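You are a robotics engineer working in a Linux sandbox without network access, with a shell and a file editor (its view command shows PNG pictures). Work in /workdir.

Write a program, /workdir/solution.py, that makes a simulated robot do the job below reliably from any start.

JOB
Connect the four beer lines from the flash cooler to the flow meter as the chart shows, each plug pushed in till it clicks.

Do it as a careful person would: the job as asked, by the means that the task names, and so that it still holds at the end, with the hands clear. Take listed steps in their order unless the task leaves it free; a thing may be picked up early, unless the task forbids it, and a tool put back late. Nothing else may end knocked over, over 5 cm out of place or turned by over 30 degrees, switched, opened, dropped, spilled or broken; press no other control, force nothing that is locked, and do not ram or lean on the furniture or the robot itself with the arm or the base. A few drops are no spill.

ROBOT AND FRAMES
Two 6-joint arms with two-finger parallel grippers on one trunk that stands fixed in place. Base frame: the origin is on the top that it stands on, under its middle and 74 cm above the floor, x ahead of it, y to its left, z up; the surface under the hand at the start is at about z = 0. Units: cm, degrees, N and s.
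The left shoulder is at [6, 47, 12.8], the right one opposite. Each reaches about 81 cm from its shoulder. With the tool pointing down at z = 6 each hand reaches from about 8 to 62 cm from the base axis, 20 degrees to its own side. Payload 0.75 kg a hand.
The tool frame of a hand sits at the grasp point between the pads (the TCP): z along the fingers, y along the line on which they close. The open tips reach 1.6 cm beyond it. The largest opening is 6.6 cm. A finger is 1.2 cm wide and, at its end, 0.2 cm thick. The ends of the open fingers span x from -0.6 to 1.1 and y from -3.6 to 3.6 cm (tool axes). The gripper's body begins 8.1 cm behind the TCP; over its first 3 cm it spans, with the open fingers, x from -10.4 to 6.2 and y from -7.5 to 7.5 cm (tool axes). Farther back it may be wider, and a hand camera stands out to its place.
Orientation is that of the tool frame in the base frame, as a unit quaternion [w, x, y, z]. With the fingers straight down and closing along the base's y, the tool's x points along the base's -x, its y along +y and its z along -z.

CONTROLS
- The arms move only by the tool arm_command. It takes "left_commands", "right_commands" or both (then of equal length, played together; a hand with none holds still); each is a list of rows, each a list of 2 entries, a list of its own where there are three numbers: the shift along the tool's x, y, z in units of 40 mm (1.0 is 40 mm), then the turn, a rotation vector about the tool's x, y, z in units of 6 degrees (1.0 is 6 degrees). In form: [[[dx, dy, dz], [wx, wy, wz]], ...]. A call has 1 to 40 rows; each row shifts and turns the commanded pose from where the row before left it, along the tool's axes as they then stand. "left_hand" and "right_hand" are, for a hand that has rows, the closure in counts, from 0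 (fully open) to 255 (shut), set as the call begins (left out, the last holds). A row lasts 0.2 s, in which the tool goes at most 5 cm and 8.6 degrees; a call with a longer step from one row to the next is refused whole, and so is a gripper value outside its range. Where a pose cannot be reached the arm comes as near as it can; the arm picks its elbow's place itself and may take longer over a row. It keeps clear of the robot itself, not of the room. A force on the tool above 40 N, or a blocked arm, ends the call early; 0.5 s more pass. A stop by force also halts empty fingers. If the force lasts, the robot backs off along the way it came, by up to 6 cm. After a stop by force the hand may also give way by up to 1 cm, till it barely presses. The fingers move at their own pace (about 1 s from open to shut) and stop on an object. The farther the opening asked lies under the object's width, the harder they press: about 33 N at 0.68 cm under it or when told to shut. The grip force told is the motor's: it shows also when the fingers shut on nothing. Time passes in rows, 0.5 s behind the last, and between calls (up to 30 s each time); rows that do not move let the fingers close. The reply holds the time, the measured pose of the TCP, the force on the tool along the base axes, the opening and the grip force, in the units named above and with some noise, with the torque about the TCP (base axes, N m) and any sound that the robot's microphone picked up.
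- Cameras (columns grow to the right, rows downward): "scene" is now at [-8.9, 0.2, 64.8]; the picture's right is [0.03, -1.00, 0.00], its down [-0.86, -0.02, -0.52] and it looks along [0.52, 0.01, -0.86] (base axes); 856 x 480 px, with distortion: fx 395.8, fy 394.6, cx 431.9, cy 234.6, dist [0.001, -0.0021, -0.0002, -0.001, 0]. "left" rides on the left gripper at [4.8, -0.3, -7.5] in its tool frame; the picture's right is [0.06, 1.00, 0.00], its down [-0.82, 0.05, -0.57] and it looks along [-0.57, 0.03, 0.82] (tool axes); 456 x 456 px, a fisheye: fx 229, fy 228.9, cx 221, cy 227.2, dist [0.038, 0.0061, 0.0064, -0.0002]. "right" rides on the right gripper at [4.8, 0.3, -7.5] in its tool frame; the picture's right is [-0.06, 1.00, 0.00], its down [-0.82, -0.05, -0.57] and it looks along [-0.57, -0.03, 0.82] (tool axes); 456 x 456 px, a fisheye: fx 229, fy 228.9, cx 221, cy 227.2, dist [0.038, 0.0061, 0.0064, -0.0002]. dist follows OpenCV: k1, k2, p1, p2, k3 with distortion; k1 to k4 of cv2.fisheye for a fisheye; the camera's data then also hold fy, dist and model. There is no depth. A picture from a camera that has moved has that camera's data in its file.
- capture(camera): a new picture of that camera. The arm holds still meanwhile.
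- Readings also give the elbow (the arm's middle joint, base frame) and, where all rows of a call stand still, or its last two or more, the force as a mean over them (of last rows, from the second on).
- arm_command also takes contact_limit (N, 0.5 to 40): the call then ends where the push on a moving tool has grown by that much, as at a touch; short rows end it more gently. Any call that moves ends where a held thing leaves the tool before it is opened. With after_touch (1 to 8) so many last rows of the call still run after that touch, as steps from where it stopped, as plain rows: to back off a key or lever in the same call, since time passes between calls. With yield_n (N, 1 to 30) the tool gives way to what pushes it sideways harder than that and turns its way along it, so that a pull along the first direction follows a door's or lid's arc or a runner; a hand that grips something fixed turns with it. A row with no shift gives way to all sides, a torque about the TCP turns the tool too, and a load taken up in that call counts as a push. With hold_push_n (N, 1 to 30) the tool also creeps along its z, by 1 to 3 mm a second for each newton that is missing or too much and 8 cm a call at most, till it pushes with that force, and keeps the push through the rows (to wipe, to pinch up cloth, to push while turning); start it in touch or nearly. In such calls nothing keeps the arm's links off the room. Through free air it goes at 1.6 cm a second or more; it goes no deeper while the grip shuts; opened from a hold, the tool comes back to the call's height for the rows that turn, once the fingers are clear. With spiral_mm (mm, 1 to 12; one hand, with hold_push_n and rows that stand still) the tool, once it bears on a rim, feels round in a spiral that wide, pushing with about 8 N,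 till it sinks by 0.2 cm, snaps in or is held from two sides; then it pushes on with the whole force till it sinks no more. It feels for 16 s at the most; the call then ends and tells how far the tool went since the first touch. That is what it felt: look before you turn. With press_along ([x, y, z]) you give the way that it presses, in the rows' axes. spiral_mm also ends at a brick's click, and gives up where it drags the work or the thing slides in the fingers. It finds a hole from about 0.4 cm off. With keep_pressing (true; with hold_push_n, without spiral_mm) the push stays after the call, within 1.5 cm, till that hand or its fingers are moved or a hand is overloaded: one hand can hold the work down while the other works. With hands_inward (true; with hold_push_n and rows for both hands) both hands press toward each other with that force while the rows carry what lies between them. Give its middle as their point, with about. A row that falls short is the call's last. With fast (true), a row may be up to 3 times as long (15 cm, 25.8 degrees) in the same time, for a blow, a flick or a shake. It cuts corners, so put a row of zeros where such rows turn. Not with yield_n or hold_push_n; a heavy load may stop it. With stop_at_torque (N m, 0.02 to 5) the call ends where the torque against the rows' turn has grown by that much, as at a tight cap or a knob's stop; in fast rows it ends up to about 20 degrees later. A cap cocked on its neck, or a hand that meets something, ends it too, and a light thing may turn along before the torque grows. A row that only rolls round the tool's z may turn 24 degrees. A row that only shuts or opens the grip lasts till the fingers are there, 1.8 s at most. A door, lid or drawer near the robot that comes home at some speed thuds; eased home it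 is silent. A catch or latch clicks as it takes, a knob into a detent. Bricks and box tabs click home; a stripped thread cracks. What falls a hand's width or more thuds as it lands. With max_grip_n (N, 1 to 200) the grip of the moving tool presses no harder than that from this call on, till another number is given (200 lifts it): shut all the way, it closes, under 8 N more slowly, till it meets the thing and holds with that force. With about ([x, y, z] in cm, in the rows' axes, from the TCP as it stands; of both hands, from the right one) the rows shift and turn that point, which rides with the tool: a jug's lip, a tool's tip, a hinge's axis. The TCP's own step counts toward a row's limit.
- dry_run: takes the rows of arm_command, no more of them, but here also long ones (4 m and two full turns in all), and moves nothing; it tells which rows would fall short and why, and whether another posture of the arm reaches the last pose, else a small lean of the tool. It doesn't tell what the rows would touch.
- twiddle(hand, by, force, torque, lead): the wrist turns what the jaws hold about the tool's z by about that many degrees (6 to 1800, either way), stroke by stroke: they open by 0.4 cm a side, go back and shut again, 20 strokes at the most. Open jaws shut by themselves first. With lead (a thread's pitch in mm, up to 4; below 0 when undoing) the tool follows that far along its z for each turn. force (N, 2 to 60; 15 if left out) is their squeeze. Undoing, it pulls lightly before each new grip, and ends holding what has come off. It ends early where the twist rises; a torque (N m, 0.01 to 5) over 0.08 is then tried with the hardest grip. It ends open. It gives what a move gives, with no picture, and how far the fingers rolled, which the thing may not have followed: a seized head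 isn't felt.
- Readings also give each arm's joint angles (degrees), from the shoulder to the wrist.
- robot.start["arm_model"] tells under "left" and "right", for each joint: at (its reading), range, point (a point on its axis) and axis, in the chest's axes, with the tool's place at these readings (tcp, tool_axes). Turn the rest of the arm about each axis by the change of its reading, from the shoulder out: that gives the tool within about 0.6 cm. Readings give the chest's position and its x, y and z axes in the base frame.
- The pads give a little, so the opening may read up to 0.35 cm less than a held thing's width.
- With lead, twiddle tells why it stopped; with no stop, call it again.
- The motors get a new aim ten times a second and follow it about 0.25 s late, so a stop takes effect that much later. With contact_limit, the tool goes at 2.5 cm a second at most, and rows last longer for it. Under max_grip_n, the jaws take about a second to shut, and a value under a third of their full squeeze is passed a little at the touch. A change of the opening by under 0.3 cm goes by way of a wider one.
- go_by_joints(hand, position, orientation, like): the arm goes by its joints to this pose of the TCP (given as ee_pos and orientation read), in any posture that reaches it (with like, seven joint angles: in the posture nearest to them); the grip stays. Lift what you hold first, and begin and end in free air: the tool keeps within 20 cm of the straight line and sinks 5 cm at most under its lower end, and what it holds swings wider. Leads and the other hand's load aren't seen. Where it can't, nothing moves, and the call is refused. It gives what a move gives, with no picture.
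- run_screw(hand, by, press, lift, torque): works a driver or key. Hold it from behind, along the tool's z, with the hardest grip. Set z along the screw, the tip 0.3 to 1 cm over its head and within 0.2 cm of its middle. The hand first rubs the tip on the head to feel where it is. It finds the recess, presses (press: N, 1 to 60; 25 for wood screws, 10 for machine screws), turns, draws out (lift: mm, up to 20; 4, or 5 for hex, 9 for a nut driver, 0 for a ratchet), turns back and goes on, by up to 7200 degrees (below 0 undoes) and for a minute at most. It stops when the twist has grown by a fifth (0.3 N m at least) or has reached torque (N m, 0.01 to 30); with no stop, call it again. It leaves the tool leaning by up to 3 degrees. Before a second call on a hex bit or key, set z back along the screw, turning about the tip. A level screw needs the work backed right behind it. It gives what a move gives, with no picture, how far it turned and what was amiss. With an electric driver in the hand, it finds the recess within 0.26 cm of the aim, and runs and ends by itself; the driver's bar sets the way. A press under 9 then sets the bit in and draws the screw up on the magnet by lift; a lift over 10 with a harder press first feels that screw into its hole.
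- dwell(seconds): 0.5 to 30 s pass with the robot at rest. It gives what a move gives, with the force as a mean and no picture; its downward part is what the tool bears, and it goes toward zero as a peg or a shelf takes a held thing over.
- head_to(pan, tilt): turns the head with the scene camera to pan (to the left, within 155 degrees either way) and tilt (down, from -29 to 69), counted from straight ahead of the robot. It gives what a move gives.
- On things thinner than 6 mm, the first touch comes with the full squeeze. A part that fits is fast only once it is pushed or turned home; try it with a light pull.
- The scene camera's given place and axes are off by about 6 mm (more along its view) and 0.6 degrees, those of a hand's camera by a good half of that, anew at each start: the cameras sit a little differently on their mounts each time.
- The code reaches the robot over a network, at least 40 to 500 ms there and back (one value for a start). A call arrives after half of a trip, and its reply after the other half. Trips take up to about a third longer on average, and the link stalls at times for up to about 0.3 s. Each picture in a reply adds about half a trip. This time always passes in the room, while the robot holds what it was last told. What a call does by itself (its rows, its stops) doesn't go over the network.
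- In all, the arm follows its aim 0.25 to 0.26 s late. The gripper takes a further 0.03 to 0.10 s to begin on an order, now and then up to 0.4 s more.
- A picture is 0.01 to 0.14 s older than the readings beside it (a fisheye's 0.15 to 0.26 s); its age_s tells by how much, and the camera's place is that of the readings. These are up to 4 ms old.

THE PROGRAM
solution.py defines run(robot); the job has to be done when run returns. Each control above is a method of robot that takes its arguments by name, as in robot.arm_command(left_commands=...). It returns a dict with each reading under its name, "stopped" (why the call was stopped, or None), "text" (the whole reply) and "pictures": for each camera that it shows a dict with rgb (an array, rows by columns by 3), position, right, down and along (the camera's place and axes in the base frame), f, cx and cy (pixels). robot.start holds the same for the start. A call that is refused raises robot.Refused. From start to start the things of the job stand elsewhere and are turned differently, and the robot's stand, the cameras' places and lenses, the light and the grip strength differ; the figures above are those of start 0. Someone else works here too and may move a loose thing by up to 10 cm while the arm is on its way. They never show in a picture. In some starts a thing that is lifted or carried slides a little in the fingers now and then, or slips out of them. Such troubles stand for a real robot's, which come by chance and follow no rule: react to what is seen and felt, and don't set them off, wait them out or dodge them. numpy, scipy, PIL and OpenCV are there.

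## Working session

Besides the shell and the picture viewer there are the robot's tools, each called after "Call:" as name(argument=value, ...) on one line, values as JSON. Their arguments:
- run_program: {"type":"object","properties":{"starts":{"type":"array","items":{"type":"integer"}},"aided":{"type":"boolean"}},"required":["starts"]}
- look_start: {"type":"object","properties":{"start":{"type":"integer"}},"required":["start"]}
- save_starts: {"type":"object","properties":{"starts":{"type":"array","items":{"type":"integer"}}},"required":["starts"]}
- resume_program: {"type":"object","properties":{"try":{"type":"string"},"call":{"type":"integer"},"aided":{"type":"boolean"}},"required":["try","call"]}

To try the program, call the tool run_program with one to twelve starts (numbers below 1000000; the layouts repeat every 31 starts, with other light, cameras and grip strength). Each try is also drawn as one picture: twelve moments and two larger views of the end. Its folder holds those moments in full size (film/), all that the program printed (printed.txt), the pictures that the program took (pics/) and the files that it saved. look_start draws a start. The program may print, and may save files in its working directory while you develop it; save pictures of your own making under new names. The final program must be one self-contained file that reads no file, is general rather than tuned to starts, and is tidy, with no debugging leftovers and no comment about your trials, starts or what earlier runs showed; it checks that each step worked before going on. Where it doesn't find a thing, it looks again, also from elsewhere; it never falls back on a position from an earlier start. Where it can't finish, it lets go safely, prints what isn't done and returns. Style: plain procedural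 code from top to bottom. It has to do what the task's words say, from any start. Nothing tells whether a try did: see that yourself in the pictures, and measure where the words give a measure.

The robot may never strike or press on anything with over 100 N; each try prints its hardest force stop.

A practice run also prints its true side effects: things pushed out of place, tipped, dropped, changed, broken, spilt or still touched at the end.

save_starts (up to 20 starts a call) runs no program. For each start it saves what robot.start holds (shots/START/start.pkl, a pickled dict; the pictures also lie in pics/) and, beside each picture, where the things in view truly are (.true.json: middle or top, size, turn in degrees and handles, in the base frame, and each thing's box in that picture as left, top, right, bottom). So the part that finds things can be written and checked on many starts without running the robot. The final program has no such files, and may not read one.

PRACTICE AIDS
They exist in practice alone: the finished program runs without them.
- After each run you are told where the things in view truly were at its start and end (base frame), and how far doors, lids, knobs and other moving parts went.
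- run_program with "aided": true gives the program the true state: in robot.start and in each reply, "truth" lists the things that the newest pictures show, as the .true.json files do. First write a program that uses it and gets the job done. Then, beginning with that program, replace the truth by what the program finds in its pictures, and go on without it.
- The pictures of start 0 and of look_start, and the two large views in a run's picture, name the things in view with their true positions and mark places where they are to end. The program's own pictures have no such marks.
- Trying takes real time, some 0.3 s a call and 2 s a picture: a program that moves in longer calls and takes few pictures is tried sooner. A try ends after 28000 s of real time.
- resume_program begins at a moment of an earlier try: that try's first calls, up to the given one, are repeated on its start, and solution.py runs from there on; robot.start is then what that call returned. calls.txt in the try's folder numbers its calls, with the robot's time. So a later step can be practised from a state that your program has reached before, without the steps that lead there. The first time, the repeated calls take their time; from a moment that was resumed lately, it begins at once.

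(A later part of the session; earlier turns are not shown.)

Call:
run_program(starts=[59,72,90,64,80,81,88,76,62,82])

```text
start 59: the program ran to its end; ended at 1194 s after 441 calls; force stops 0; side effects: none; picture: runs/022_start59/film.png
truly, at the start (base frame, cm): yellow beer line middle [41.7, 21.4, 0.5]; yellow line plug middle [40.5, 50.5, 0.8], turned 7.0 degrees; yellow line plug middle [45.4, -7.4, 0.8], turned -79.0 degrees; red beer line middle [16.0, 11.5, 0.4]; red line plug middle [17.8, 40.6, 0.8], turned 5.0 degrees; red line plug middle [13.6, -17.6, 0.8], turned 8.0 degrees; blue beer line middle [23.9, 10.9, 0.4]; blue line plug middle [21.7, 39.9, 0.8], turned 11.0 degrees; blue line plug middle [25.6, -18.3, 0.8], turned 13.0 degrees; white beer line middle [41.2, 5.3, 0.5]; white line plug middle [36.2, 33.0, 0.8], turned -66.0 degrees; white line plug middle [40.0, -23.5, 0.8], turned -10.0 degrees; yellow name slat middle [26.0, -33.0, 2.9], turned -90.0 degrees; blue name slat middle [31.5, -33.0, 2.9], turned -90.0 degrees; red name slat middle [20.5, -33.0, 2.9], turned -90.0 degrees; name slat rest middle [26.0, -33.0, 0.8], turned -90.0 degrees
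truly, at the end (base frame, cm): yellow beer line middle [31.3, 16.2, 1.9]; yellow line plug middle [45.6, 24.8, 5.0], turned 90.0 degrees; yellow line plug middle [45.6, 5.7, 5.0], turned 90.0 degrees; red beer line middle [33.0, 17.4, 2.7]; red line plug middle [45.6, 35.7, 5.0], turned -88.0 degrees; red line plug middle [45.6, 0.3, 5.0], turned -89.0 degrees; blue beer line middle [31.5, 5.4, 2.3]; blue line plug middle [45.6, 19.2, 5.0], turned -95.0 degrees; blue line plug middle [45.6, -5.2, 5.0], turned 122.0 degrees; white beer line middle [34.8, 9.2, 2.3]; white line plug middle [45.5, 30.2, 5.0], turned -122.0 degrees; white line plug middle [45.6, -10.8, 5.0], turned 94.0 degrees; yellow name slat middle [26.0, -33.0, 2.9], turned -90.0 degrees; tall brush middle [17.8, 63.5, 9.6], turned 90.0 degrees; red name slat middle [20.5, -33.0, 2.9], turned -90.0 degrees; blue name slat middle [31.5, -33.0, 2.9], turned -90.0 degrees
DONE 8 of 8 after 441 calls

start 72: the program ran to its end; ended at 2290 s after 714 calls; force stops 1, the hardest at 40 N; side effects: none; picture: runs/022_start72/film.png
truly, at the start (base frame, cm): yellow beer line middle [47.7, 3.1, 0.6]; yellow line plug middle [46.4, 32.0, 0.8], turned 8.0 degrees; yellow line plug middle [49.0, -25.7, 0.8], turned -173.0 degrees; red beer line middle [20.1, -1.3, 0.4]; red line plug middle [24.4, 27.5, 0.8], turned 0.0 degrees; red line plug middle [15.2, -30.0, 0.8], turned 3.0 degrees; blue beer line middle [33.9, 15.9, 0.4]; blue line plug middle [35.5, 45.0, 0.8], turned 4.0 degrees; blue line plug middle [31.7, -13.2, 0.8], turned 5.0 degrees; white beer line middle [48.9, 9.7, 0.4]; white line plug middle [46.7, 38.6, 0.8], turned 119.0 degrees; white line plug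 middle [50.6, -19.4, 0.8], turned 19.0 degrees; red name slat middle [25.5, -38.0, 2.9], turned -90.0 degrees; yellow name slat middle [31.0, -38.0, 2.9], turned -90.0 degrees; blue name slat middle [36.5, -38.0, 2.9], turned -90.0 degrees; name slat rest middle [31.0, -38.0, 0.8], turned -90.0 degrees
truly, at the end (base frame, cm): yellow beer line middle [37.9, 5.9, 1.9]; yellow line plug middle [50.6, 19.8, 5.0], turned 80.0 degrees; yellow line plug middle [50.6, 0.7, 5.0], turned -91.0 degrees; red beer line middle [38.2, 11.8, 2.6]; red line plug middle [50.6, 30.7, 5.0], turned 80.0 degrees; red line plug middle [50.4, -4.8, 5.0], turned 90.0 degrees; blue beer line middle [40.4, 6.3, 1.9]; blue line plug middle [50.6, 14.3, 5.0], turned 61.0 degrees; blue line plug middle [50.6, -10.2, 5.0], turned 54.0 degrees; white beer line middle [39.5, 5.2, 3.0]; white line plug middle [50.6, 25.2, 5.0], turned 90.0 degrees; white line plug middle [50.6, -15.7, 5.0], turned -91.0 degrees; tall brush middle [22.9, 59.3, 9.6], turned 85.0 degrees; red name slat middle [25.5, -38.0, 2.9], turned -90.0 degrees; yellow name slat middle [31.0, -38.0, 2.9], turned -90.0 degrees; short brush middle [14.3, 60.3, 7.9], turned 85.0 degrees
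DONE 8 of 8 after 714 calls

start 90: the program ran to its end; ended at 1392 s after 502 calls; force stops 0; side effects: none; picture: runs/022_start90/film.png
truly, at the start (base frame, cm): 
truly, at the end (base frame, cm): yellow beer line middle [32.0, 15.3, 2.3]; yellow line plug middle [45.6, 24.8, 5.0], turned 89.0 degrees; yellow line plug middle [45.6, 5.8, 5.0], turned -90.0 degrees; red beer line middle [32.9, 18.0, 2.6]; red line plug middle [45.6, 35.8, 5.0], turned 92.0 degrees; red line plug middle [45.6, 0.3, 5.0], turned 40.0 degrees; blue beer line middle [31.6, 5.2, 2.3]; blue line plug middle [45.6, 19.3, 5.0], turned -105.0 degrees; blue line plug middle [45.6, -5.2, 5.0], turned 150.0 degrees; white beer line middle [34.7, 9.1, 2.5]; white line plug middle [45.5, 30.2, 5.0], turned -89.0 degrees; white line plug middle [45.6, -10.7, 5.0], turned 126.0 degrees; tall brush middle [17.8, 63.5, 9.6], turned 90.0 degrees; yellow name slat middle [26.0, -33.0, 2.9], turned -90.0 degrees; red name slat middle [20.5, -33.0, 2.9], turned -90.0 degrees; blue name slat middle [31.5, -33.0, 2.9], turned -90.0 degrees
DONE 8 of 8 after 502 calls

start 64: the program ran to its end; ended at 1410 s after 524 calls; force stops 0; side effects: none; picture: runs/022_start64/film.png
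truly, at the start (base frame, cm): 
truly, at the end (base frame, cm): yellow beer line middle [31.4, 12.8, 2.2]; yellow line plug middle [45.6, 24.8, 5.0], turned 87.0 degrees; yellow line plug middle [45.6, 5.8, 5.0], turned 92.0 degrees; red beer line middle [33.1, 17.2, 2.8]; red line plug middle [45.6, 35.8, 5.0], turned 87.0 degrees; red line plug middle [45.6, 0.3, 5.0], turned -94.0 degrees; blue beer line middle [32.4, 10.4, 2.4]; blue line plug middle [45.6, 19.3, 5.0], turned 90.0 degrees; blue line plug middle [45.6, -5.2, 5.0], turned -94.0 degrees; white beer line middle [35.0, 9.6, 2.1]; white line plug middle [45.5, 30.3, 5.0], turned 88.0 degrees; white line plug middle [45.6, -10.7, 5.0], turned -84.0 degrees; tall brush middle [17.8, 63.5, 9.6], turned 90.0 degrees; yellow name slat middle [26.0, -33.0, 2.9], turned -90.0 degrees; red name slat middle [20.5, -33.0, 2.9], turned -90.0 degrees; blue name slat middle [31.5, -33.0, 2.9], turned -90.0 degrees
DONE 8 of 8 after 524 calls

start 80: the program ran to its end; ended at 1187 s after 414 calls; force stops 0; side effects: none; picture: runs/022_start80/film.png
truly, at the start (base frame, cm): 
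truly, at the end (base frame, cm): yellow beer line middle [31.7, 12.3, 2.2]; yellow line plug middle [45.6, 24.8, 5.0], turned 90.0 degrees; yellow line plug middle [45.6, 5.7, 5.0], turned -93.0 degrees; red beer line middle [32.9, 17.6, 2.8]; red line plug middle [45.6, 35.8, 5.0], turned -93.0 degrees; red line plug middle [45.6, 0.3, 5.0], turned 118.0 degrees; blue beer line middle [31.5, 8.4, 2.3]; blue line plug middle [45.6, 19.3, 5.0], turned 119.0 degrees; blue line plug middle [45.6, -5.2, 5.0], turned 89.0 degrees; white beer line middle [34.8, 9.4, 2.1]; white line plug middle [45.6, 30.2, 5.0], turned 84.0 degrees; white line plug middle [45.6, -10.8, 5.0], turned 91.0 degrees; tall brush middle [17.8, 63.5, 9.6], turned 90.0 degrees; yellow name slat middle [26.0, -33.0, 2.9], turned -90.0 degrees; red name slat middle [20.5, -33.0, 2.9], turned -90.0 degrees; blue name slat middle [31.5, -33.0, 2.9], turned -90.0 degrees
DONE 8 of 8 after 414 calls

start 81: the program ran to its end; ended at 1337 s after 500 calls; force stops 0; side effects: none; picture: runs/022_start81/film.png
truly, at the start (base frame, cm): yellow beer line middle [46.4, 7.9, 0.4]; yellow line plug middle [44.6, 36.2, 0.8], turned 4.0 degrees; yellow line plug middle [47.1, -20.7, 0.8], turned 3.0 degrees; red beer line middle [36.8, 2.9, 0.4]; red line plug middle [37.4, 32.1, 0.8], turned 7.0 degrees; red line plug middle [35.7, -26.2, 0.8], turned 10.0 degrees; blue beer line middle [23.7, 3.4, 0.4]; blue line plug middle [21.2, 32.4, 0.8], turned 12.0 degrees; blue line plug middle [25.8, -25.7, 0.8], turned 13.0 degrees; white beer line middle [48.5, -4.1, 0.5]; white line plug middle [43.1, 23.9, 0.8], turned -10.0 degrees; white line plug middle [54.7, -31.3, 0.8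], turned 34.0 degrees; blue name slat middle [36.5, -38.0, 2.9], turned -90.0 degrees; yellow name slat middle [31.0, -38.0, 2.9], turned -90.0 degrees; red name slat middle [25.5, -38.0, 2.9], turned -90.0 degrees; name slat rest middle [31.0, -38.0, 0.8], turned -90.0 degrees
truly, at the end (base frame, cm): yellow beer line middle [40.4, 14.6, 3.2]; yellow line plug middle [50.5, 19.8, 5.1], turned -92.0 degrees; yellow line plug middle [50.6, 0.8, 5.0], turned 91.0 degrees; red beer line middle [38.2, 11.9, 2.4]; red line plug middle [50.6, 30.8, 5.0], turned 90.0 degrees; red line plug middle [50.6, -4.7, 5.0], turned 109.0 degrees; blue beer line middle [36.6, 0.4, 2.3]; blue line plug middle [50.6, 14.3, 5.0], turned -109.0 degrees; blue line plug middle [50.6, -10.2, 5.0], turned 103.0 degrees; white beer line middle [40.1, 5.0, 2.0]; white line plug middle [50.6, 25.3, 5.0], turned -141.0 degrees; white line plug middle [50.6, -15.7, 5.0], turned -93.0 degrees; tall brush middle [22.8, 59.7, 9.6], turned 84.0 degrees; red name slat middle [25.5, -38.0, 2.9], turned -90.0 degrees; yellow name slat middle [31.0, -38.0, 2.9], turned -90.0 degrees; short brush middle [14.1, 60.6, 7.9], turned 83.0 degrees
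DONE 8 of 8 after 500 calls

start 88: the program ran to its end; ended at 1408 s after 532 calls; force stops 0; side effects: none; picture: runs/022_start88/film.png
truly, at the start (base frame, cm): yellow beer line middle [43.2, 4.5, 0.4]; yellow line plug middle [38.7, 33.2, 0.8], turned 6.0 degrees; yellow line plug middle [47.1, -24.4, 0.8], turned -10.0 degrees; red beer line middle [21.0, 12.9, 0.4]; red line plug middle [23.2, 41.9, 0.8], turned 4.0 degrees; red line plug middle [18.2, -16.2, 0.8], turned 7.0 degrees; blue beer line middle [33.4, 16.3, 0.4]; blue line plug middle [34.4, 45.4, 0.8], turned 5.0 degrees; blue line plug middle [31.8, -12.9, 0.8], turned 6.0 degrees; white beer line middle [41.4, 0.3, 0.5]; white line plug middle [42.4, 29.4, 0.8], turned -36.0 degrees; white line plug middle [40.6, -28.9, 0.8], turned 20.0 degrees; yellow name slat middle [31.0, -33.0, 2.9], turned -90.0 degrees; red name slat middle [25.5, -33.0, 2.9], turned -90.0 degrees; blue name slat middle [36.5, -33.0, 2.9], turned -90.0 degrees; name slat rest middle [31.0, -33.0, 0.8], turned -90.0 degrees
truly, at the end (base frame, cm): yellow beer line middle [37.3, 11.2, 2.1]; yellow line plug middle [50.6, 24.8, 5.0], turned -91.0 degrees; yellow line plug middle [50.6, 5.7, 5.0], turned -90.0 degrees; red beer line middle [37.8, 17.3, 3.2]; red line plug middle [50.6, 35.7, 5.0], turned -90.0 degrees; red line plug middle [50.6, 0.2, 5.0], turned -90.0 degrees; blue beer line middle [36.4, 7.0, 2.5]; blue line plug middle [50.6, 19.3, 5.0], turned 98.0 degrees; blue line plug middle [50.6, -5.3, 5.0], turned -74.0 degrees; white beer line middle [39.8, 9.6, 2.4]; white line plug middle [50.6, 30.3, 5.0], turned 91.0 degrees; white line plug middle [50.6, -10.8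, 5.0], turned -80.0 degrees; tall brush middle [22.8, 63.5, 9.6], turned 90.0 degrees; red name slat middle [25.5, -33.0, 2.9], turned -90.0 degrees; yellow name slat middle [31.0, -33.0, 2.9], turned -90.0 degrees; short brush middle [14.0, 63.5, 7.9], turned 90.0 degrees
DONE 8 of 8 after 532 calls

start 76: the program ran to its end; ended at 1129 s after 431 calls; force stops 0; side effects: none; picture: runs/022_start76/film.png
truly, at the start (base frame, cm): yellow beer line middle [36.7, 20.7, 0.4]; yellow line plug middle [31.2, 49.3, 0.8], turned 23.0 degrees; yellow line plug middle [39.2, -8.4, 0.8], turned -180.0 degrees; red beer line middle [13.0, 5.6, 0.4]; red line plug middle [9.3, 34.5, 0.8], turned 16.0 degrees; red line plug middle [16.2, -23.4, 0.8], turned 19.0 degrees; blue beer line middle [23.3, 14.0, 0.4]; blue line plug middle [18.4, 42.7, 0.8], turned 17.0 degrees; blue line plug middle [27.8, -14.9, 0.8], turned 18.0 degrees; white beer line middle [40.1, 13.0, 0.4]; white line plug middle [38.0, 42.1, 0.8], turned 22.0 degrees; white line plug middle [40.8, -16.2, 0.8], turned 24.0 degrees; blue name slat middle [31.5, -33.0, 2.9], turned -90.0 degrees; yellow name slat middle [26.0, -33.0, 2.9], turned -90.0 degrees; red name slat middle [20.5, -33.0, 2.9], turned -90.0 degrees; name slat rest middle [26.0, -33.0, 0.8], turned -90.0 degrees
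truly, at the end (base frame, cm): yellow beer line middle [31.4, 13.0, 2.1]; yellow line plug middle [45.6, 24.8, 5.0], turned -86.0 degrees; yellow line plug middle [45.6, 5.8, 5.0], turned 90.0 degrees; red beer line middle [33.0, 17.1, 2.8]; red line plug middle [45.5, 35.8, 5.0], turned 90.0 degrees; red line plug middle [45.6, 0.3, 5.0], turned -96.0 degrees; blue beer line middle [31.5, 5.5, 2.4]; blue line plug middle [45.6, 19.3, 5.0], turned -91.0 degrees; blue line plug middle [45.6, -5.2, 5.0], turned 91.0 degrees; white beer line middle [34.9, 9.1, 2.1]; white line plug middle [45.5, 30.3, 5.0], turned -58.0 degrees; white line plug middle [45.6, -10.7, 5.0], turned 90.0 degrees; yellow name slat middle [26.0, -33.0, 2.9], turned -90.0 degrees; red name slat middle [20.5, -33.0, 2.9], turned -90.0 degrees; tall brush middle [17.8, 63.5, 9.6], turned 90.0 degrees; blue name slat middle [31.5, -33.0, 2.9], turned -90.0 degrees
DONE 8 of 8 after 431 calls

start 62: the program ran to its end; ended at 1285 s after 508 calls; force stops 0; side effects: none; picture: runs/022_start62/film.png
truly, at the start (base frame, cm): yellow beer line middle [41.5, 21.5, 0.4]; yellow line plug middle [41.6, 50.6, 0.8], turned 12.0 degrees; yellow line plug middle [41.0, -7.7, 0.8], turned 10.0 degrees; red beer line middle [26.6, 22.4, 0.5]; red line plug middle [33.3, 50.2, 0.8], turned -176.0 degrees; red line plug middle [21.7, -5.4, 0.8], turned -177.0 degrees; blue beer line middle [25.4, 16.5, 0.4]; blue line plug middle [23.2, 45.6, 0.8], turned 24.0 degrees; blue line plug middle [26.7, -12.7, 0.8], turned 31.0 degrees; white beer line middle [35.6, 6.4, 0.4]; white line plug middle [33.0, 35.4, 0.8], turned 32.0 degrees; white line plug middle [37.7, -22.7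, 0.8], turned 23.0 degrees; yellow name slat middle [26.0, -33.0, 2.9], turned -90.0 degrees; blue name slat middle [31.5, -33.0, 2.9], turned -90.0 degrees; red name slat middle [20.5, -33.0, 2.9], turned -90.0 degrees; name slat rest middle [26.0, -33.0, 0.8], turned -90.0 degrees
truly, at the end (base frame, cm): yellow beer line middle [31.7, 11.8, 2.3]; yellow line plug middle [45.5, 24.8, 5.0], turned 80.0 degrees; yellow line plug middle [45.6, 5.8, 5.0], turned 91.0 degrees; red beer line middle [33.8, 16.5, 2.5]; red line plug middle [45.6, 35.8, 5.0], turned 75.0 degrees; red line plug middle [45.6, 0.3, 5.0], turned 100.0 degrees; blue beer line middle [31.6, 8.7, 2.3]; blue line plug middle [45.6, 19.3, 5.0], turned -91.0 degrees; blue line plug middle [45.6, -5.2, 5.0], turned -130.0 degrees; white beer line middle [34.7, 10.2, 2.1]; white line plug middle [45.6, 30.3, 5.0], turned 63.0 degrees; white line plug middle [45.6, -10.7, 5.0], turned 119.0 degrees; tall brush middle [17.8, 63.5, 9.6], turned 90.0 degrees; yellow name slat middle [26.0, -33.0, 2.9], turned -90.0 degrees; red name slat middle [20.5, -33.0, 2.9], turned -90.0 degrees; blue name slat middle [31.5, -33.0, 2.9], turned -90.0 degrees
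DONE 8 of 8 after 508 calls

start 82: the program ran to its end; ended at 1568 s after 624 calls; force stops 0; side effects: none; picture: runs/022_start82/film.png
truly, at the start (base frame, cm): 
truly, at the end (base frame, cm): yellow beer line middle [19.4, 12.8, 1.5]; yellow line plug middle [45.6, 5.8, 5.0], turned -90.0 degrees; red beer line middle [32.9, 17.7, 2.5]; red line plug middle [45.6, 35.7, 5.0], turned 100.0 degrees; red line plug middle [45.6, 0.3, 5.0], turned -96.0 degrees; blue beer line middle [32.0, 8.5, 2.3]; blue line plug middle [45.6, 19.3, 5.0], turned 82.0 degrees; blue line plug middle [45.6, -5.2, 5.0], turned 89.0 degrees; white beer line middle [34.7, 9.6, 2.1]; white line plug middle [45.6, 30.2, 5.0], turned 90.0 degrees; white line plug middle [45.6, -10.7, 5.0], turned 91.0 degrees; tall brush middle [17.8, 63.5, 9.6], turned 90.0 degrees; yellow name slat middle [26.0, -33.0, 2.9], turned -90.0 degrees; red name slat middle [20.5, -33.0, 2.9], turned -90.0 degrees; blue name slat middle [31.5, -33.0, 2.9], turned -90.0 degrees; name slat rest middle [26.0, -33.0, 0.8], turned -90.0 degrees
Not done: the yellow line is not plugged into the cooler.
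DONE 7 of 8 after 624 calls
```

```bash
cd /workdir; cp -r src dev/src_022; python3 dev/sum.py 022 | grep -v "^[0-9]* [a-z]* [mc][LR]  ([-0-9,]*) [-0-9/]* in click$"
```

```text
## 022_start59
25 yel mL PULL (41,19) 70/45/0
93 yel mL  (30,10) -30/22/0 shake in click
180 whi cL  (26,35) 100/45/0 shake miss shake miss in click
334 red cL  (18,39) 80/45/20 pickFAILED w 1.54 FAILED
## 022_start62
25 yel cL MOVE (41,53) 90/5/0
139 whi cL  (33,36) 90/45/0 pickFAILED w 0.00 FAILED
158 whi cL  (33,36) 80/45/0 pickFAILED w 0.00 FAILED
177 whi cL MOVE (33,36) 80/25/-10 pickFAILED w 0.02 FAILED
196 whi cL PULL (31,25) -90/5/0 pickFAILED w 0.01 FAILED
303 blu cL  (23,45) 90/45/20 pickFAILED w 1.54 FAILED
366 red mL  (21,-3) -90/22/0 in @403the arm was blocked; the command noclick click
## 022_start64
25 yel mL  (37,-8) -80/33/10 shake in click
73 whi mR MOVE (44,-13) 100/25/-10
275 red cL  (25,34) 70/45/0 shake miss shake miss in noclick click
358 blu cL PULL (18,37) 100/45/0
384 blu cL  (26,21) 80/45/0 enterFAIL FAILED
416 red mL  (13,-9) -100/22/-20 shake in click
459 blu cL  (36,20) -70/45/10 @465left hand out of reach, approach @466left hand out of reach, approach @467left hand out of reach, approach @474left hand out of reach, approach shake miss in noclick click
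## 022_start72
25 yel mR MOVE (48,-24) -80/5/20
51 whi cL MOVE (47,40) -90/25/10
77 whi mL PULL (44,4) -70/5/0
103 yel cL MOVE (47,32) 90/5/-30
395 blu mR  (34,-10) -70/22/0 shake in click
438 whi mR PULL (36,-2) -10/25/0 pickFAILED w 0.10 FAILED
459 whi mL PULL (36,-3) -10/45/0 pickFAILED w 0.03 FAILED
481 whi mL PULL (36,-3) -10/25/0 pickFAILED w 0.06 FAILED
503 whi mR PULL (36,-3) 0/25/0 pickFAILED w 0.09 FAILED
522 whi mR PULL (36,-2) 0/45/0 pickFAILED w 0.14 FAILED
541 whi mL PULL (36,-3) 0/45/0 pickFAILED w 0.09 FAILED
562 whi mR PULL (36,-3) 0/5/0 pickFAILED w 0.11 FAILED
584 whi mL PULL (30,1) -50/5/0 pickFAILED w 0.22 FAILED
603 whi mR PULL (42,-2) 0/25/0 moveFAIL@618 @619the force on the tool passed its moveFAIL@619 FAILED
628 whi mR  (41,-4) 10/33/0 noaim pickFAILED w 2.56 FAILED
637 whi mL MOVE (41,-4) 10/45/-10 noaim pickFAILED w 2.57 FAILED
646 whi mL PULL (27,-2) -40/25/0
## 022_start76
322 red cL  (10,34) 90/45/20 pickFAILED w 1.42 FAILED
342 red cL  (10,34) 90/45/20 pickFAILED w 1.46 FAILED
362 red cL MOVE (10,34) 90/25/10
## 022_start80
25 yel cL MOVE (44,46) 90/5/-10 noaim pickFAILED w 2.61 FAILED
34 yel mR MOVE (44,-10) -90/5/20
106 whi cL  (36,40) 90/45/-10 shake in click
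## 022_start81
 moveFAIL@16
24 yel mR  (47,-22) -80/22/20 shake in click
67 whi mR  (55,-33) -60/33/20 shake miss shake miss shake miss in noclick noclick noclick FAILED
215 yel cL MOVE (45,34) -80/25/10
## 022_start82
153 blu mR  (36,-9) -90/22/10 shake in noclick click
249 red cL  (26,51) 80/45/20 pickFAILED w 1.52 FAILED
269 red cL  (25,51) 80/45/20 pickFAILED w 1.53 FAILED
289 red cL MOVE (25,50) 80/5/10
401  None
404  None
407  None
410 yel cL MOVE (33,10) -10/25/0 noaim pickFAILED w 2.60 FAILED
421  None
424  None
427  None
430  None
433 yel cL PULL (33,10) -10/5/0 pickFAILED w 0.07 FAILED
452  None
455  None
458  None
461  None
464 yel cL PULL (32,11) -30/5/0 pickFAILED w 0.01 FAILED
486  None
489  None
492  None
495  None
498 yel cL PULL (33,10) -10/5/0 pickFAILED w 0.01 FAILED
517  None
520  None
523  None
526  None
529 yel cL PULL (34,10) -20/25/0 pickFAILED w 0.05 FAILED
548  None
551  None
554  None
557  None
560 yel cL PULL (34,10) -20/25/0 pickFAILED w 0.06 FAILED
582  None
585  None
588  None
591  None
594 yel cL PULL (34,9) -20/5/0 pickFAILED w 0.01 FAILED
615  None
618  None
621  None
624  None
## 022_start88
67 whi cL  (42,28) 90/45/-10 in noclick click
294 red cL  (22,41) 80/45/20 pickFAILED w 1.53 FAILED
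314 red cL  (22,41) 80/45/20 pickFAILED w 1.53 FAILED
334 red cL MOVE (22,41) -100/25/-20 moveFAIL@348 FAILED
352 red cL PULL (22,26) -90/5/0
422 red cL  (19,42) 90/45/20 pickFAILED w 1.55 FAILED
442 red cL  (19,42) 90/45/20 pickFAILED w 1.56 FAILED
462 red cL MOVE (18,42) 100/5/30
## 022_start90
68 yel mR  (44,-8) -80/22/20 pickFAILED w 1.57 FAILED
88 yel mL MOVE (44,-7) -90/25/38
330 red cL  (18,40) 80/45/20 pickFAILED w 1.52 FAILED
393 red mL  (15,-8) -100/22/-20 pickFAILED w 1.45 FAILED
413 red mR  (15,-10) -100/22/-20 pickFAILED w 1.54 FAILED
433 red mR MOVE (15,-10) 80/5/20
459 red mL  (22,-1) -60/33/0 shake in click
```

```bash
cd /workdir; ls; ls dev; wc -l src/*; cat dev/build.sh; ls runs | tail -30
```

```text
__pycache__
dev
pics
runs
shots
solution.py
src
start0
a.png
b.png
build.sh
cal.py
charts.py
dbg.py
expA.py
expB.py
fits.pkl
full.py
geo.py
kin.py
lag.py
m0.png
m1.png
m2.png
m3.png
m4.png
m5.png
mkset.py
model0.py
mont.py
scenes.py
sheet.py
src_018
src_019
src_022
sum.py
t1.py
t10.py
t11.py
t12.py
t13.py
t14.py
t15.py
t16.py
t17.py
t18.py
t19.py
t2.py
t20.py
t21.py
t22.py
t3.py
t4.py
t5.py
t6.py
t7.py
t8.py
t8a.txt
t8b.txt
t9.py
tops.py
util.py
x10.py
x11.py
x12.py
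x13.py
x9.py
xlib.py
   91 src/a_head.py
   83 src/b_geom.py
  165 src/c_plug.py
   28 src/d_hand.py
  107 src/e_socket.py
  232 src/g_move.py
  177 src/h_plan.py
  475 src/i_job.py
 1358 total
#!/bin/bash
# build.sh [extra files appended after the sources]
cat /workdir/src/*.py "$@" > /workdir/solution.py
python3 -m py_compile /workdir/solution.py
017_start4
017_start5
018_start0
018_start10
018_start12
018_start20
018_start3
018_start4
018_start5
018_start8
019_start33
019_start35
019_start36
019_start41
019_start48
019_start51
019_start58
019_start59
020_start51
021_start28
022_start59
022_start62
022_start64
022_start72
022_start76
022_start80
022_start81
022_start82
022_start88
022_start90
```

```bash
cd /workdir; cat src/a_head.py src/b_geom.py src/c_plug.py
```

```text
"""Connect the four beer lines from the flash cooler to the flow meter as the chart shows.

The head camera finds the sockets and the loose plugs. The hands lie a few degrees and up to 2 cm from
their readings, so every grasp and every insertion is aimed with the camera of the hand that does it.
A plug that cannot be taken straight to its socket is first laid elsewhere, or drawn out by its hose.

Lengths are in cm and angles in degrees. A frame is a 3 x 3 matrix whose columns are its axes.
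A job is one end of one line: (colour, "cooler" or "meter").
"""
import itertools
from functools import partial

import cv2
import numpy as np
from scipy.spatial.transform import Rotation

UP = np.array([0.0, 0.0, 1.0])

# The chart: each line's socket in either unit, counted from the left (the meter has lager, ale, stout, cider).
CHART = {"red": {"cooler": 0, "meter": 1}, "white": {"cooler": 1, "meter": 3},
         "yellow": {"cooler": 2, "meter": 0}, "blue": {"cooler": 3, "meter": 2}}
JOBS = list(itertools.product(CHART, ("meter", "cooler")))
MOST_STEPS = 48
# A plan scores up to 14 for room and reach, less for awkward leans. One below this score is a last resort.
POOR_PLAN = -4

# A plug's frame sits in the middle of its eight-sided body: x toward the tip, z through the upper flat.
BODY_HALF = 1.3
BODY_RADIUS = 0.8
STEM_RADIUS = 0.38
TIP = 3.0
HOSE_RADIUS = 0.38
# How far from its socket a line reaches without being pulled taut.
LINE_REACH = 46.0
# Body, stem and ferrule as prisms: rear end, front end, radius, number of sides.
PLUG_PARTS = [(-BODY_HALF, BODY_HALF, BODY_RADIUS, 8), (BODY_HALF, TIP - 0.17, STEM_RADIUS, 16), (-2.15, -BODY_HALF, 0.5, 16)]
# The least match of a fitted plug with its picture.
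GOOD_FIT = 0.41
# From this likeness on, what the head camera shows is surely a plug.
SURE = 0.55

# Each unit has a level row of four sockets, a grey ring around a dark bore each.
SOCKET_HEIGHT = 5.0
SOCKET_PITCH = 5.5
RING_RADIUS = 1.06
BORE_RADIUS = 0.41
# A stem slides in freely this far, and needs a push from there.
FIRST_STOP = 1.25
# The tip sinks this much as the hand begins to press.
SAG = 0.08
# For each sighting of a bore, the places to try: aside from and above its middle.
BORE_SEARCH = (((0, 0), (0, 0)), ((0, 0), (0, 0.25), (0, -0.25)), ((0, 0), (0.25, 0), (-0.25, 0)))

# Boxes that the hands keep out of, from the middle of a unit's row: the unit itself, then what stands near it.
KEEP_OUT = {
    "cooler": [[[0, -11.3, -9], [30, 11.3, 13.5]], [[-50, 33, -9], [-25, 60, 13]], [[-16, 39, -9], [30, 90, 26]],
               [[3, 30, -9], [30, 60, 60]]],
    "meter": [[[0, -11.3, -9], [9, 11.3, 4.3]], [[8, -18, -9], [30, 18, 35]], [[8, -60, -9], [30, -12, 10]],
              [[-26.6, -60, -9], [-14.4, -23.3, 0.4]], [[-10, -60, -9], [6, -29.5, 0.4]]],
}
# The head's pole and the feet of the arms, in the base frame.
ROBOT_BOXES = [[[-15, -7, -4], [7, 7, 70]], [[-6, 39, -4], [15, 55, 10]], [[-6, -55, -4], [15, -39, 10]]]

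HANDS = ("left", "right")
FULL_OPENING = 6.6
# The fingers end this far beyond the tool centre point, and that point is held this far above a plug's middle.
FINGER_END = 1.6
HOLD_HEIGHT = 1.2
# The open fingers take their last look from this far above a grasp.
HOVER = 3.2
# Balls (x, y, z, radius) in the tool's axes that fill one half of a hand: finger, rail, plate, camera and wrist.
HAND_BALLS = [(0.2, 1.4, 1.3, 0.35), (0.1, 1.7, 0, 0.7), (0, 2, -1.7, 1), (0, 2.2, -3.6, 1.4), (0, 2.4, -6, 2),
              (1.5, 2, -9.6, 2), (-1.5, 2, -9.6, 2), (1.5, 5.8, -9.6, 2), (-1.5, 5.8, -9.6, 2),
              (-6, 0.8, -9.6, 1.9), (-8.8, 0.8, -9.6, 1.9), (4.6, 0.8, -8.8, 2.2),
              (0, 0, -13, 4.2), (0, 0, -16.5, 4.5), (0, 0, -20, 5)]
# The leans with which a hand may take a plug; the tall cooler needs the hand well back.
PITCHES = {"cooler": (45,), "meter": (22, 33, 45)}
ROLLS = (0, -10, 10, -20, 20, -30, 30, -38, 38)
PARK = {"left": np.array([24.0, 45, 28, 0, 0, 0]), "right": np.array([24.0, -42, 28, 0, 0, 0])}
# A careful move ends at a push of this many newtons, which is too little to draw a plug from its socket.
GENTLE = 12
# An arm gives way too much to push a plug home farther than this to the side of its shoulder.
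PUSH_REACH = 46.0
# Pan and tilt of the head.
VIEWS = ((10, 57), (30, 66), (-15, 62), (10, 45))

# The joints that move, the angle by which each trails its aim, and its stiffness in N m a radian.
JOINTS = [0, 1, 3, 4, 5, 6]
DEAD_BAND = np.array([0.27, 0.5, 0.5, 0.12, 0.12, 0.3])
STIFFNESS = np.array([77.0, 400, 270, 58, 60, 15])
STRAIGHT_ELBOW = 15.0

# ---------------------------------------------------------------- geometry and cameras

def turn(axis, degrees):
    return Rotation.from_euler(axis, degrees, degrees=True).as_matrix()


def unit(vectors):
    return vectors / np.linalg.norm(vectors, axis=-1, keepdims=True)


def heading(vector):
    return float(np.degrees(np.arctan2(vector[1], vector[0])))


def camera_axes(picture):
    return np.array([picture["right"], picture["down"], picture["along"]], float).T


def project(picture, points):
    """Pixels (column, row) of points in the base frame."""
    x, y, z = np.moveaxis((points - picture["position"]) @ camera_axes(picture), -1, 0)
    k = picture["dist"]
    if picture["model"] == "fisheye":
        radius = np.hypot(x, y) + 1e-9
        angle = np.arctan2(radius, z)
        t = angle * angle
        scale = angle * (1 + t * (k[0] + t * (k[1] + t * (k[2] + t * k[3])))) / radius
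        u, v = x * scale, y * scale
    else:
        x, y = x / np.maximum(z, 1e-3), y / np.maximum(z, 1e-3)
        t = np.minimum(x * x + y * y, 4.0)
        scale = 1 + t * (k[0] + t * (k[1] + t * k[4]))
        u = x * scale + 2 * k[2] * x * y + k[3] * (t + 2 * x * x)
        v = y * scale + 2 * k[3] * x * y + k[2] * (t + 2 * y * y)
    return np.stack([picture["f"] * u + picture["cx"], picture["fy"] * v + picture["cy"]], -1)


def rays(picture, pixels):
    """Directions in the base frame in which these pixels look."""
    matrix = np.array([[picture["f"], 0, picture["cx"]], [0, picture["fy"], picture["cy"]], [0, 0, 1]])
    lens = cv2.fisheye if picture["model"] == "fisheye" else cv2
    flat = lens.undistortPoints(np.array(pixels, float).reshape(-1, 1, 2), matrix, np.array(picture["dist"], float))
    return unit(np.c_[flat.reshape(-1, 2), np.ones(len(flat))] @ camera_axes(picture).T)


def sample(image, pixels):
    """Values of a float image at pixels of any shape; 0 outside it."""
    flat = pixels.reshape(-1, 2).astype(np.float32)
    grid = np.concatenate([flat, np.zeros((-len(flat) % 1024, 2), np.float32)]).reshape(-1, 1024, 2)
    values = cv2.remap(image, grid, None, cv2.INTER_LINEAR)
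    return values.reshape(grid.shape[0] * 1024, -1)[:len(flat)].reshape(pixels.shape[:-1] + image.shape[2:])


def ramp(values, low, high):
    return np.clip((values - low) / (high - low), 0, 1)


def edge_field(image, blur, floor):
    """The gradient of each of an image's channels in turn, scaled so that any clear edge has a strength near 1."""
    smooth = cv2.GaussianBlur(image, (0, 0), blur)
    field = np.stack([cv2.Scharr(smooth, -1, 1, 0), cv2.Scharr(smooth, -1, 0, 1)], -1).reshape(*image.shape[:2], -1) / 32
    peak = cv2.dilate(np.linalg.norm(field, axis=2), np.ones((5, 5), np.uint8))
    return field / (cv2.GaussianBlur(peak, (0, 0), 1.5) + floor / blur)[..., None]


def circle(radius, count):
    """Points around the x axis."""
    angles = np.linspace(0, 2 * np.pi, count, endpoint=False)
    return radius * np.stack([0 * angles, np.cos(angles), np.sin(angles)], 1)


def search(score, start, spread, rounds, count=500):
    """Maximise score, which takes rows of parameters, by drawing ever closer around the best rows."""
    draws = np.random.default_rng(0)
    mean, cover = np.array(start, float), np.diag(np.square(spread))
    for _ in range(rounds):
        rows = draws.multivariate_normal(mean, cover, count)
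        best = rows[np.argsort(-score(rows))[:count // 10]]
        cover = 0.8 * (best - mean).T @ (best - mean) / len(best) + 0.1 * cover
        mean = best.mean(0)
    return mean


# ---------------------------------------------------------------- seeing plugs

def colour_strength(picture, colour):
    """An image that is high on a line of this colour and about 0 on the table and the fingers."""
    r, g, b = np.moveaxis(picture["rgb"].astype(np.float32), 2, 0)
    if colour == "red":
        return r - np.maximum(g, b)
    if colour == "yellow":
        return np.minimum(r, g) - b
    if colour == "blue":
        return b - (r + g) / 2
    return np.minimum(np.minimum(r, g), b)


def colour_masks(picture):
    """Soft masks, 0 to 1, for the four colours, for light grey plastic and for the green table."""
    rgb = cv2.GaussianBlur(picture["rgb"].astype(np.float32), (0, 0), 0.5) + 8
    r, g, b = np.moveaxis(rgb, 2, 0)
    top, low = rgb.max(2), rgb.min(2)
    green = (g - (r + b) / 2) / g
    table = (green > 0.08) & (g >= top) & (top > 45)
    weight = cv2.GaussianBlur(table.astype(np.float32), (0, 0), 9) + 1e-3
    ground = (cv2.GaussianBlur(low * table, (0, 0), 9) + 0.15) / weight
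    pale = ramp((top - low) / top, 0.3, 0.2)
    return {
        "red": ramp((r - np.maximum(g, b)) / r, 0.25, 0.45),
        "yellow": ramp((np.minimum(r, g) - b) / top, 0.25, 0.42) * ramp(g / r, 0.55, 0.68) * ramp(g / r, 1.2, 1.08),
        "blue": ramp((b - np.maximum(r, 0.9 * g)) / b, 0.12, 0.32),
        "white": pale * ramp(low / ground, 1.15, 1.5),
        "grey": pale * ramp(low / ground, 1.0, 1.3),
        "table": ramp(green, 0.04, 0.1) * ramp(g / top, 0.9, 0.98),
    }


def seen_along(picture, mask, centres, axes, along, aside=(0.0,)):
    """A mask's values at places along and beside the lines with these centres and axes."""
    across = unit(np.cross(axes, centres - picture["position"]))
    offsets = np.array(list(itertools.product(along, aside)))
    points = centres[:, None] + offsets[:, :1] * axes[:, None] + offsets[:, 1:] * across[:, None]
    return sample(mask, project(picture, points))


def plug_likeness(picture, masks, colour, centres, axes):
    """How well plugs with these centres and axes match: a body with free sides, a stem and a hose."""
    def seen(mask, *places):
        return seen_along(picture, masks[mask], centres, axes, *places)

    body = seen(colour, (-0.9, 0, 0.9), (-0.5, 0, 0.5)).mean(1)
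    sides = 1 - seen(colour, (-0.9, 0, 0.9), (-1.4, 1.4)).mean(1)
    ends = 1 - seen(colour, (-2.9, 2.8), (-0.8, 0.8)).mean(1)
    stem = seen("grey", (2.35, 2.75)).mean(1)
    past_stem = 1 - seen("grey" if colour == "white" else colour, (3.9, 4.4)).mean(1)
    hose = seen(colour, (-3.0, -3.8, -4.6), (-0.2, 0, 0.2)).reshape(-1, 3, 3).max(2).mean(1)
    table = seen("table", (-3, -1, 1, 3), (-2.2, 2.2)).mean(1)
    return (body ** 2 * sides * ends * (0.3 + 0.7 * stem) * (0.4 + 0.6 * past_stem) * (0.3 + 0.7 * hose)
            * (0.3 + 0.7 * ramp(table, 0, 0.5)))


def hose_likeness(picture, masks, colour, centres, axes):
    """How well a hose with bare table on both sides matches at these centres and axes."""
    hose = seen_along(picture, masks[colour], centres, axes, (-2, -1, 0, 1, 2), (-0.3, -0.15, 0, 0.15, 0.3))
    table = seen_along(picture, masks["table"], centres, axes, (-1.5, 0, 1.5), (-1.7, -1.1, 1.1, 1.7))
    return np.sqrt(hose.reshape(-1, 5, 5).mean(2)).mean(1) * table.mean(1) ** 2


def coloured_spots(picture, mask, near, within, height, least):
    """Places at a height around a point that are at least so strong in a mask, and no part of a wide patch."""
    steps = np.arange(-within, within, 0.3)
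    grid = np.stack(np.meshgrid(near[0] + steps, near[1] + steps, [height]), -1)[:, :, 0]
    cover = cv2.blur(sample(mask, project(picture, grid)), (3, 3))
    return grid[(cover > least) & (cv2.blur(cover, (25, 25)) < 0.45)]


def peaks(likeness, spots, yaws, least):
    """Where a likeness, which takes centres and axes, peaks above least: (score, centre, yaw), the best first."""
    if not len(spots):
        return []
    scores = np.array([likeness(spots, np.tile(turn("z", yaw)[:, 0], (len(spots), 1))) for yaw in yaws])
    found = []
    while scores.max() > least:
        row, spot = np.unravel_index(scores.argmax(), scores.shape)
        found.append((float(scores[row, spot]), spots[spot], float(yaws[row])))
        scores[:, np.linalg.norm(spots - spots[spot], axis=1) < 3.0] = 0
    return found


def find_plugs(picture, masks, colour, near, within):
    """What may be plugs of this colour on the table around a point."""
    spots = coloured_spots(picture, masks[colour], near, within, BODY_RADIUS, 0.6)
    return peaks(partial(plug_likeness, picture, masks, colour), spots, np.arange(-180, 180, 10), 0.1)


def find_hose(picture, masks, colour, near, within):
    """Places around a point where a hose of this colour lies by itself."""
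    spots = coloured_spots(picture, masks[colour], near, within, HOSE_RADIUS, 0.3)
    return peaks(partial(hose_likeness, picture, masks, colour), spots, np.arange(-90, 90, 10), 0.5)


def plug_edges():
    """A plug's edges in short pieces: their ends, the normals of the two faces that meet there, and the part."""
    pieces, ahead = [], np.array([1.0, 0, 0])
    for part, (rear, front, radius, sides) in enumerate(PLUG_PARTS):
        flats = circle(1, sides)
        corners = (flats + np.roll(flats, 1, 0)) * radius / (1 + np.cos(2 * np.pi / sides))
        stops = np.linspace(rear, front, int((front - rear) / 0.7) + 2)
        for flat, before, first, second in zip(flats, np.roll(flats, 1, 0), corners, np.roll(corners, -1, 0)):
            pieces += [(first + a * ahead, first + b * ahead, flat, before, part, 0) for a, b in zip(stops, stops[1:])]
            pieces += [(first + end * ahead, second + end * ahead, flat, way * ahead, part, way)
                       for end, way in ((rear, -1), (front, 1))]
    return [np.array(column) for column in zip(*pieces)]


def hidden_by_plug(points, eye):
    """Whether the plug or its hose lies between these points and an eye, all in the plug's frame."""
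    passed = points[:, None] + np.linspace(0.25, 4, 30)[:, None] * unit(eye - points)[:, None]
    along, off_axis = passed[..., 0], np.linalg.norm(passed[..., 1:], axis=2)
    return np.any([((along > rear) & (along < front) & (off_axis < radius - 0.02)).any(1)
                   for rear, front, radius, _ in PLUG_PARTS + [(-5, 0, HOSE_RADIUS, 0)]], 0)


def shown_edges(picture, centre, frame):
    """The edges that a plug shows at this pose: points on each, its outward normal in the picture,
    its weight as any edge, and its weights as an outline of the body and of the stem."""
    first, second, one, other, part, end = plug_edges()
    eye, middle = (picture["position"] - centre) @ frame, (first + second) / 2
    faces = sum((((eye - middle) * normal).sum(1) > 0).astype(int) for normal in (one, other))
    shown = (faces > 0) & ~hidden_by_plug(middle, eye)
    weight = shown * np.where(end == 0, np.where(faces == 1, 1, 0.4 * (part == 0)), 1)
    start, stop, outside = (project(picture, centre + points @ frame.T) for points in (first, second, middle + 0.1 * (one + other)))
    normals = (stop - start)[:, ::-1] * [1, -1]
    normals *= np.sign((normals * (outside - (start + stop) / 2)).sum(1))[:, None]
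    outline = (faces == 1) * weight
    points = first[:, None] + np.array([0.17, 0.5, 0.83])[:, None] * (second - first)[:, None]
    weights = np.stack([weight, outline * (part == 0) * np.where(end < 0, 0.5, 1), outline * (part == 1) * (end >= 0)], 1)
    return points[weight > 0], normals[weight > 0], weights[weight > 0]


def fit_plug(picture, colour, centre, frame, spread):
    """Refine a plug's pose on its edges. Returns centre, frame and how well they match, up to about 1.

    spread tells how far it may be off: along and about the x, y and z of its frame.
    """
    spread = np.array(spread, float)
    layers = [np.sqrt(picture["rgb"].astype(np.float32) * 128), colour_strength(picture, colour)[..., None],
              colour_strength(picture, "white")[..., None]]

    def poses(rows):
        turns = Rotation.from_euler("xyz", rows[:, 3:], degrees=True).as_matrix()
        return centre + rows[:, :3] @ frame.T, frame @ turns

    def match(rows):
        centres, frames = poses(rows)
        pixels = project(picture, centres[:, None] + points.reshape(-1, 3) @ frames.transpose(0, 2, 1))
        slopes = sample(field, pixels).reshape(len(rows), len(points), 3, -1, 2).sum(2) / 3
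        flux = slopes[..., 0] * normals[:, :1] + slopes[..., 1] * normals[:, 1:]
        return np.linalg.norm(flux[..., :3], axis=2) @ weights[:, 0] - (flux[..., 3:] * weights[:, 1:]).sum((1, 2))

    best = np.zeros(6)
    for blur, share, rounds in ((2.0, 1.0, 5), (1.2, 0.4, 5), (0.8, 0.2, 7)):
        field = np.dstack([edge_field(layer, blur, 3.0) for layer in layers])
        points, normals, weights = shown_edges(picture, *(value[0] for value in poses(best[None])))
        best = search(lambda rows: match(rows) - 4 * np.square(rows / spread).sum(1), best, spread * share, rounds, 300)
    centres, frames = poses(best[None])
    return centres[0], frames[0], float(match(best[None])[0] / (np.linalg.norm(normals, axis=1) @ weights.sum(1)))
```

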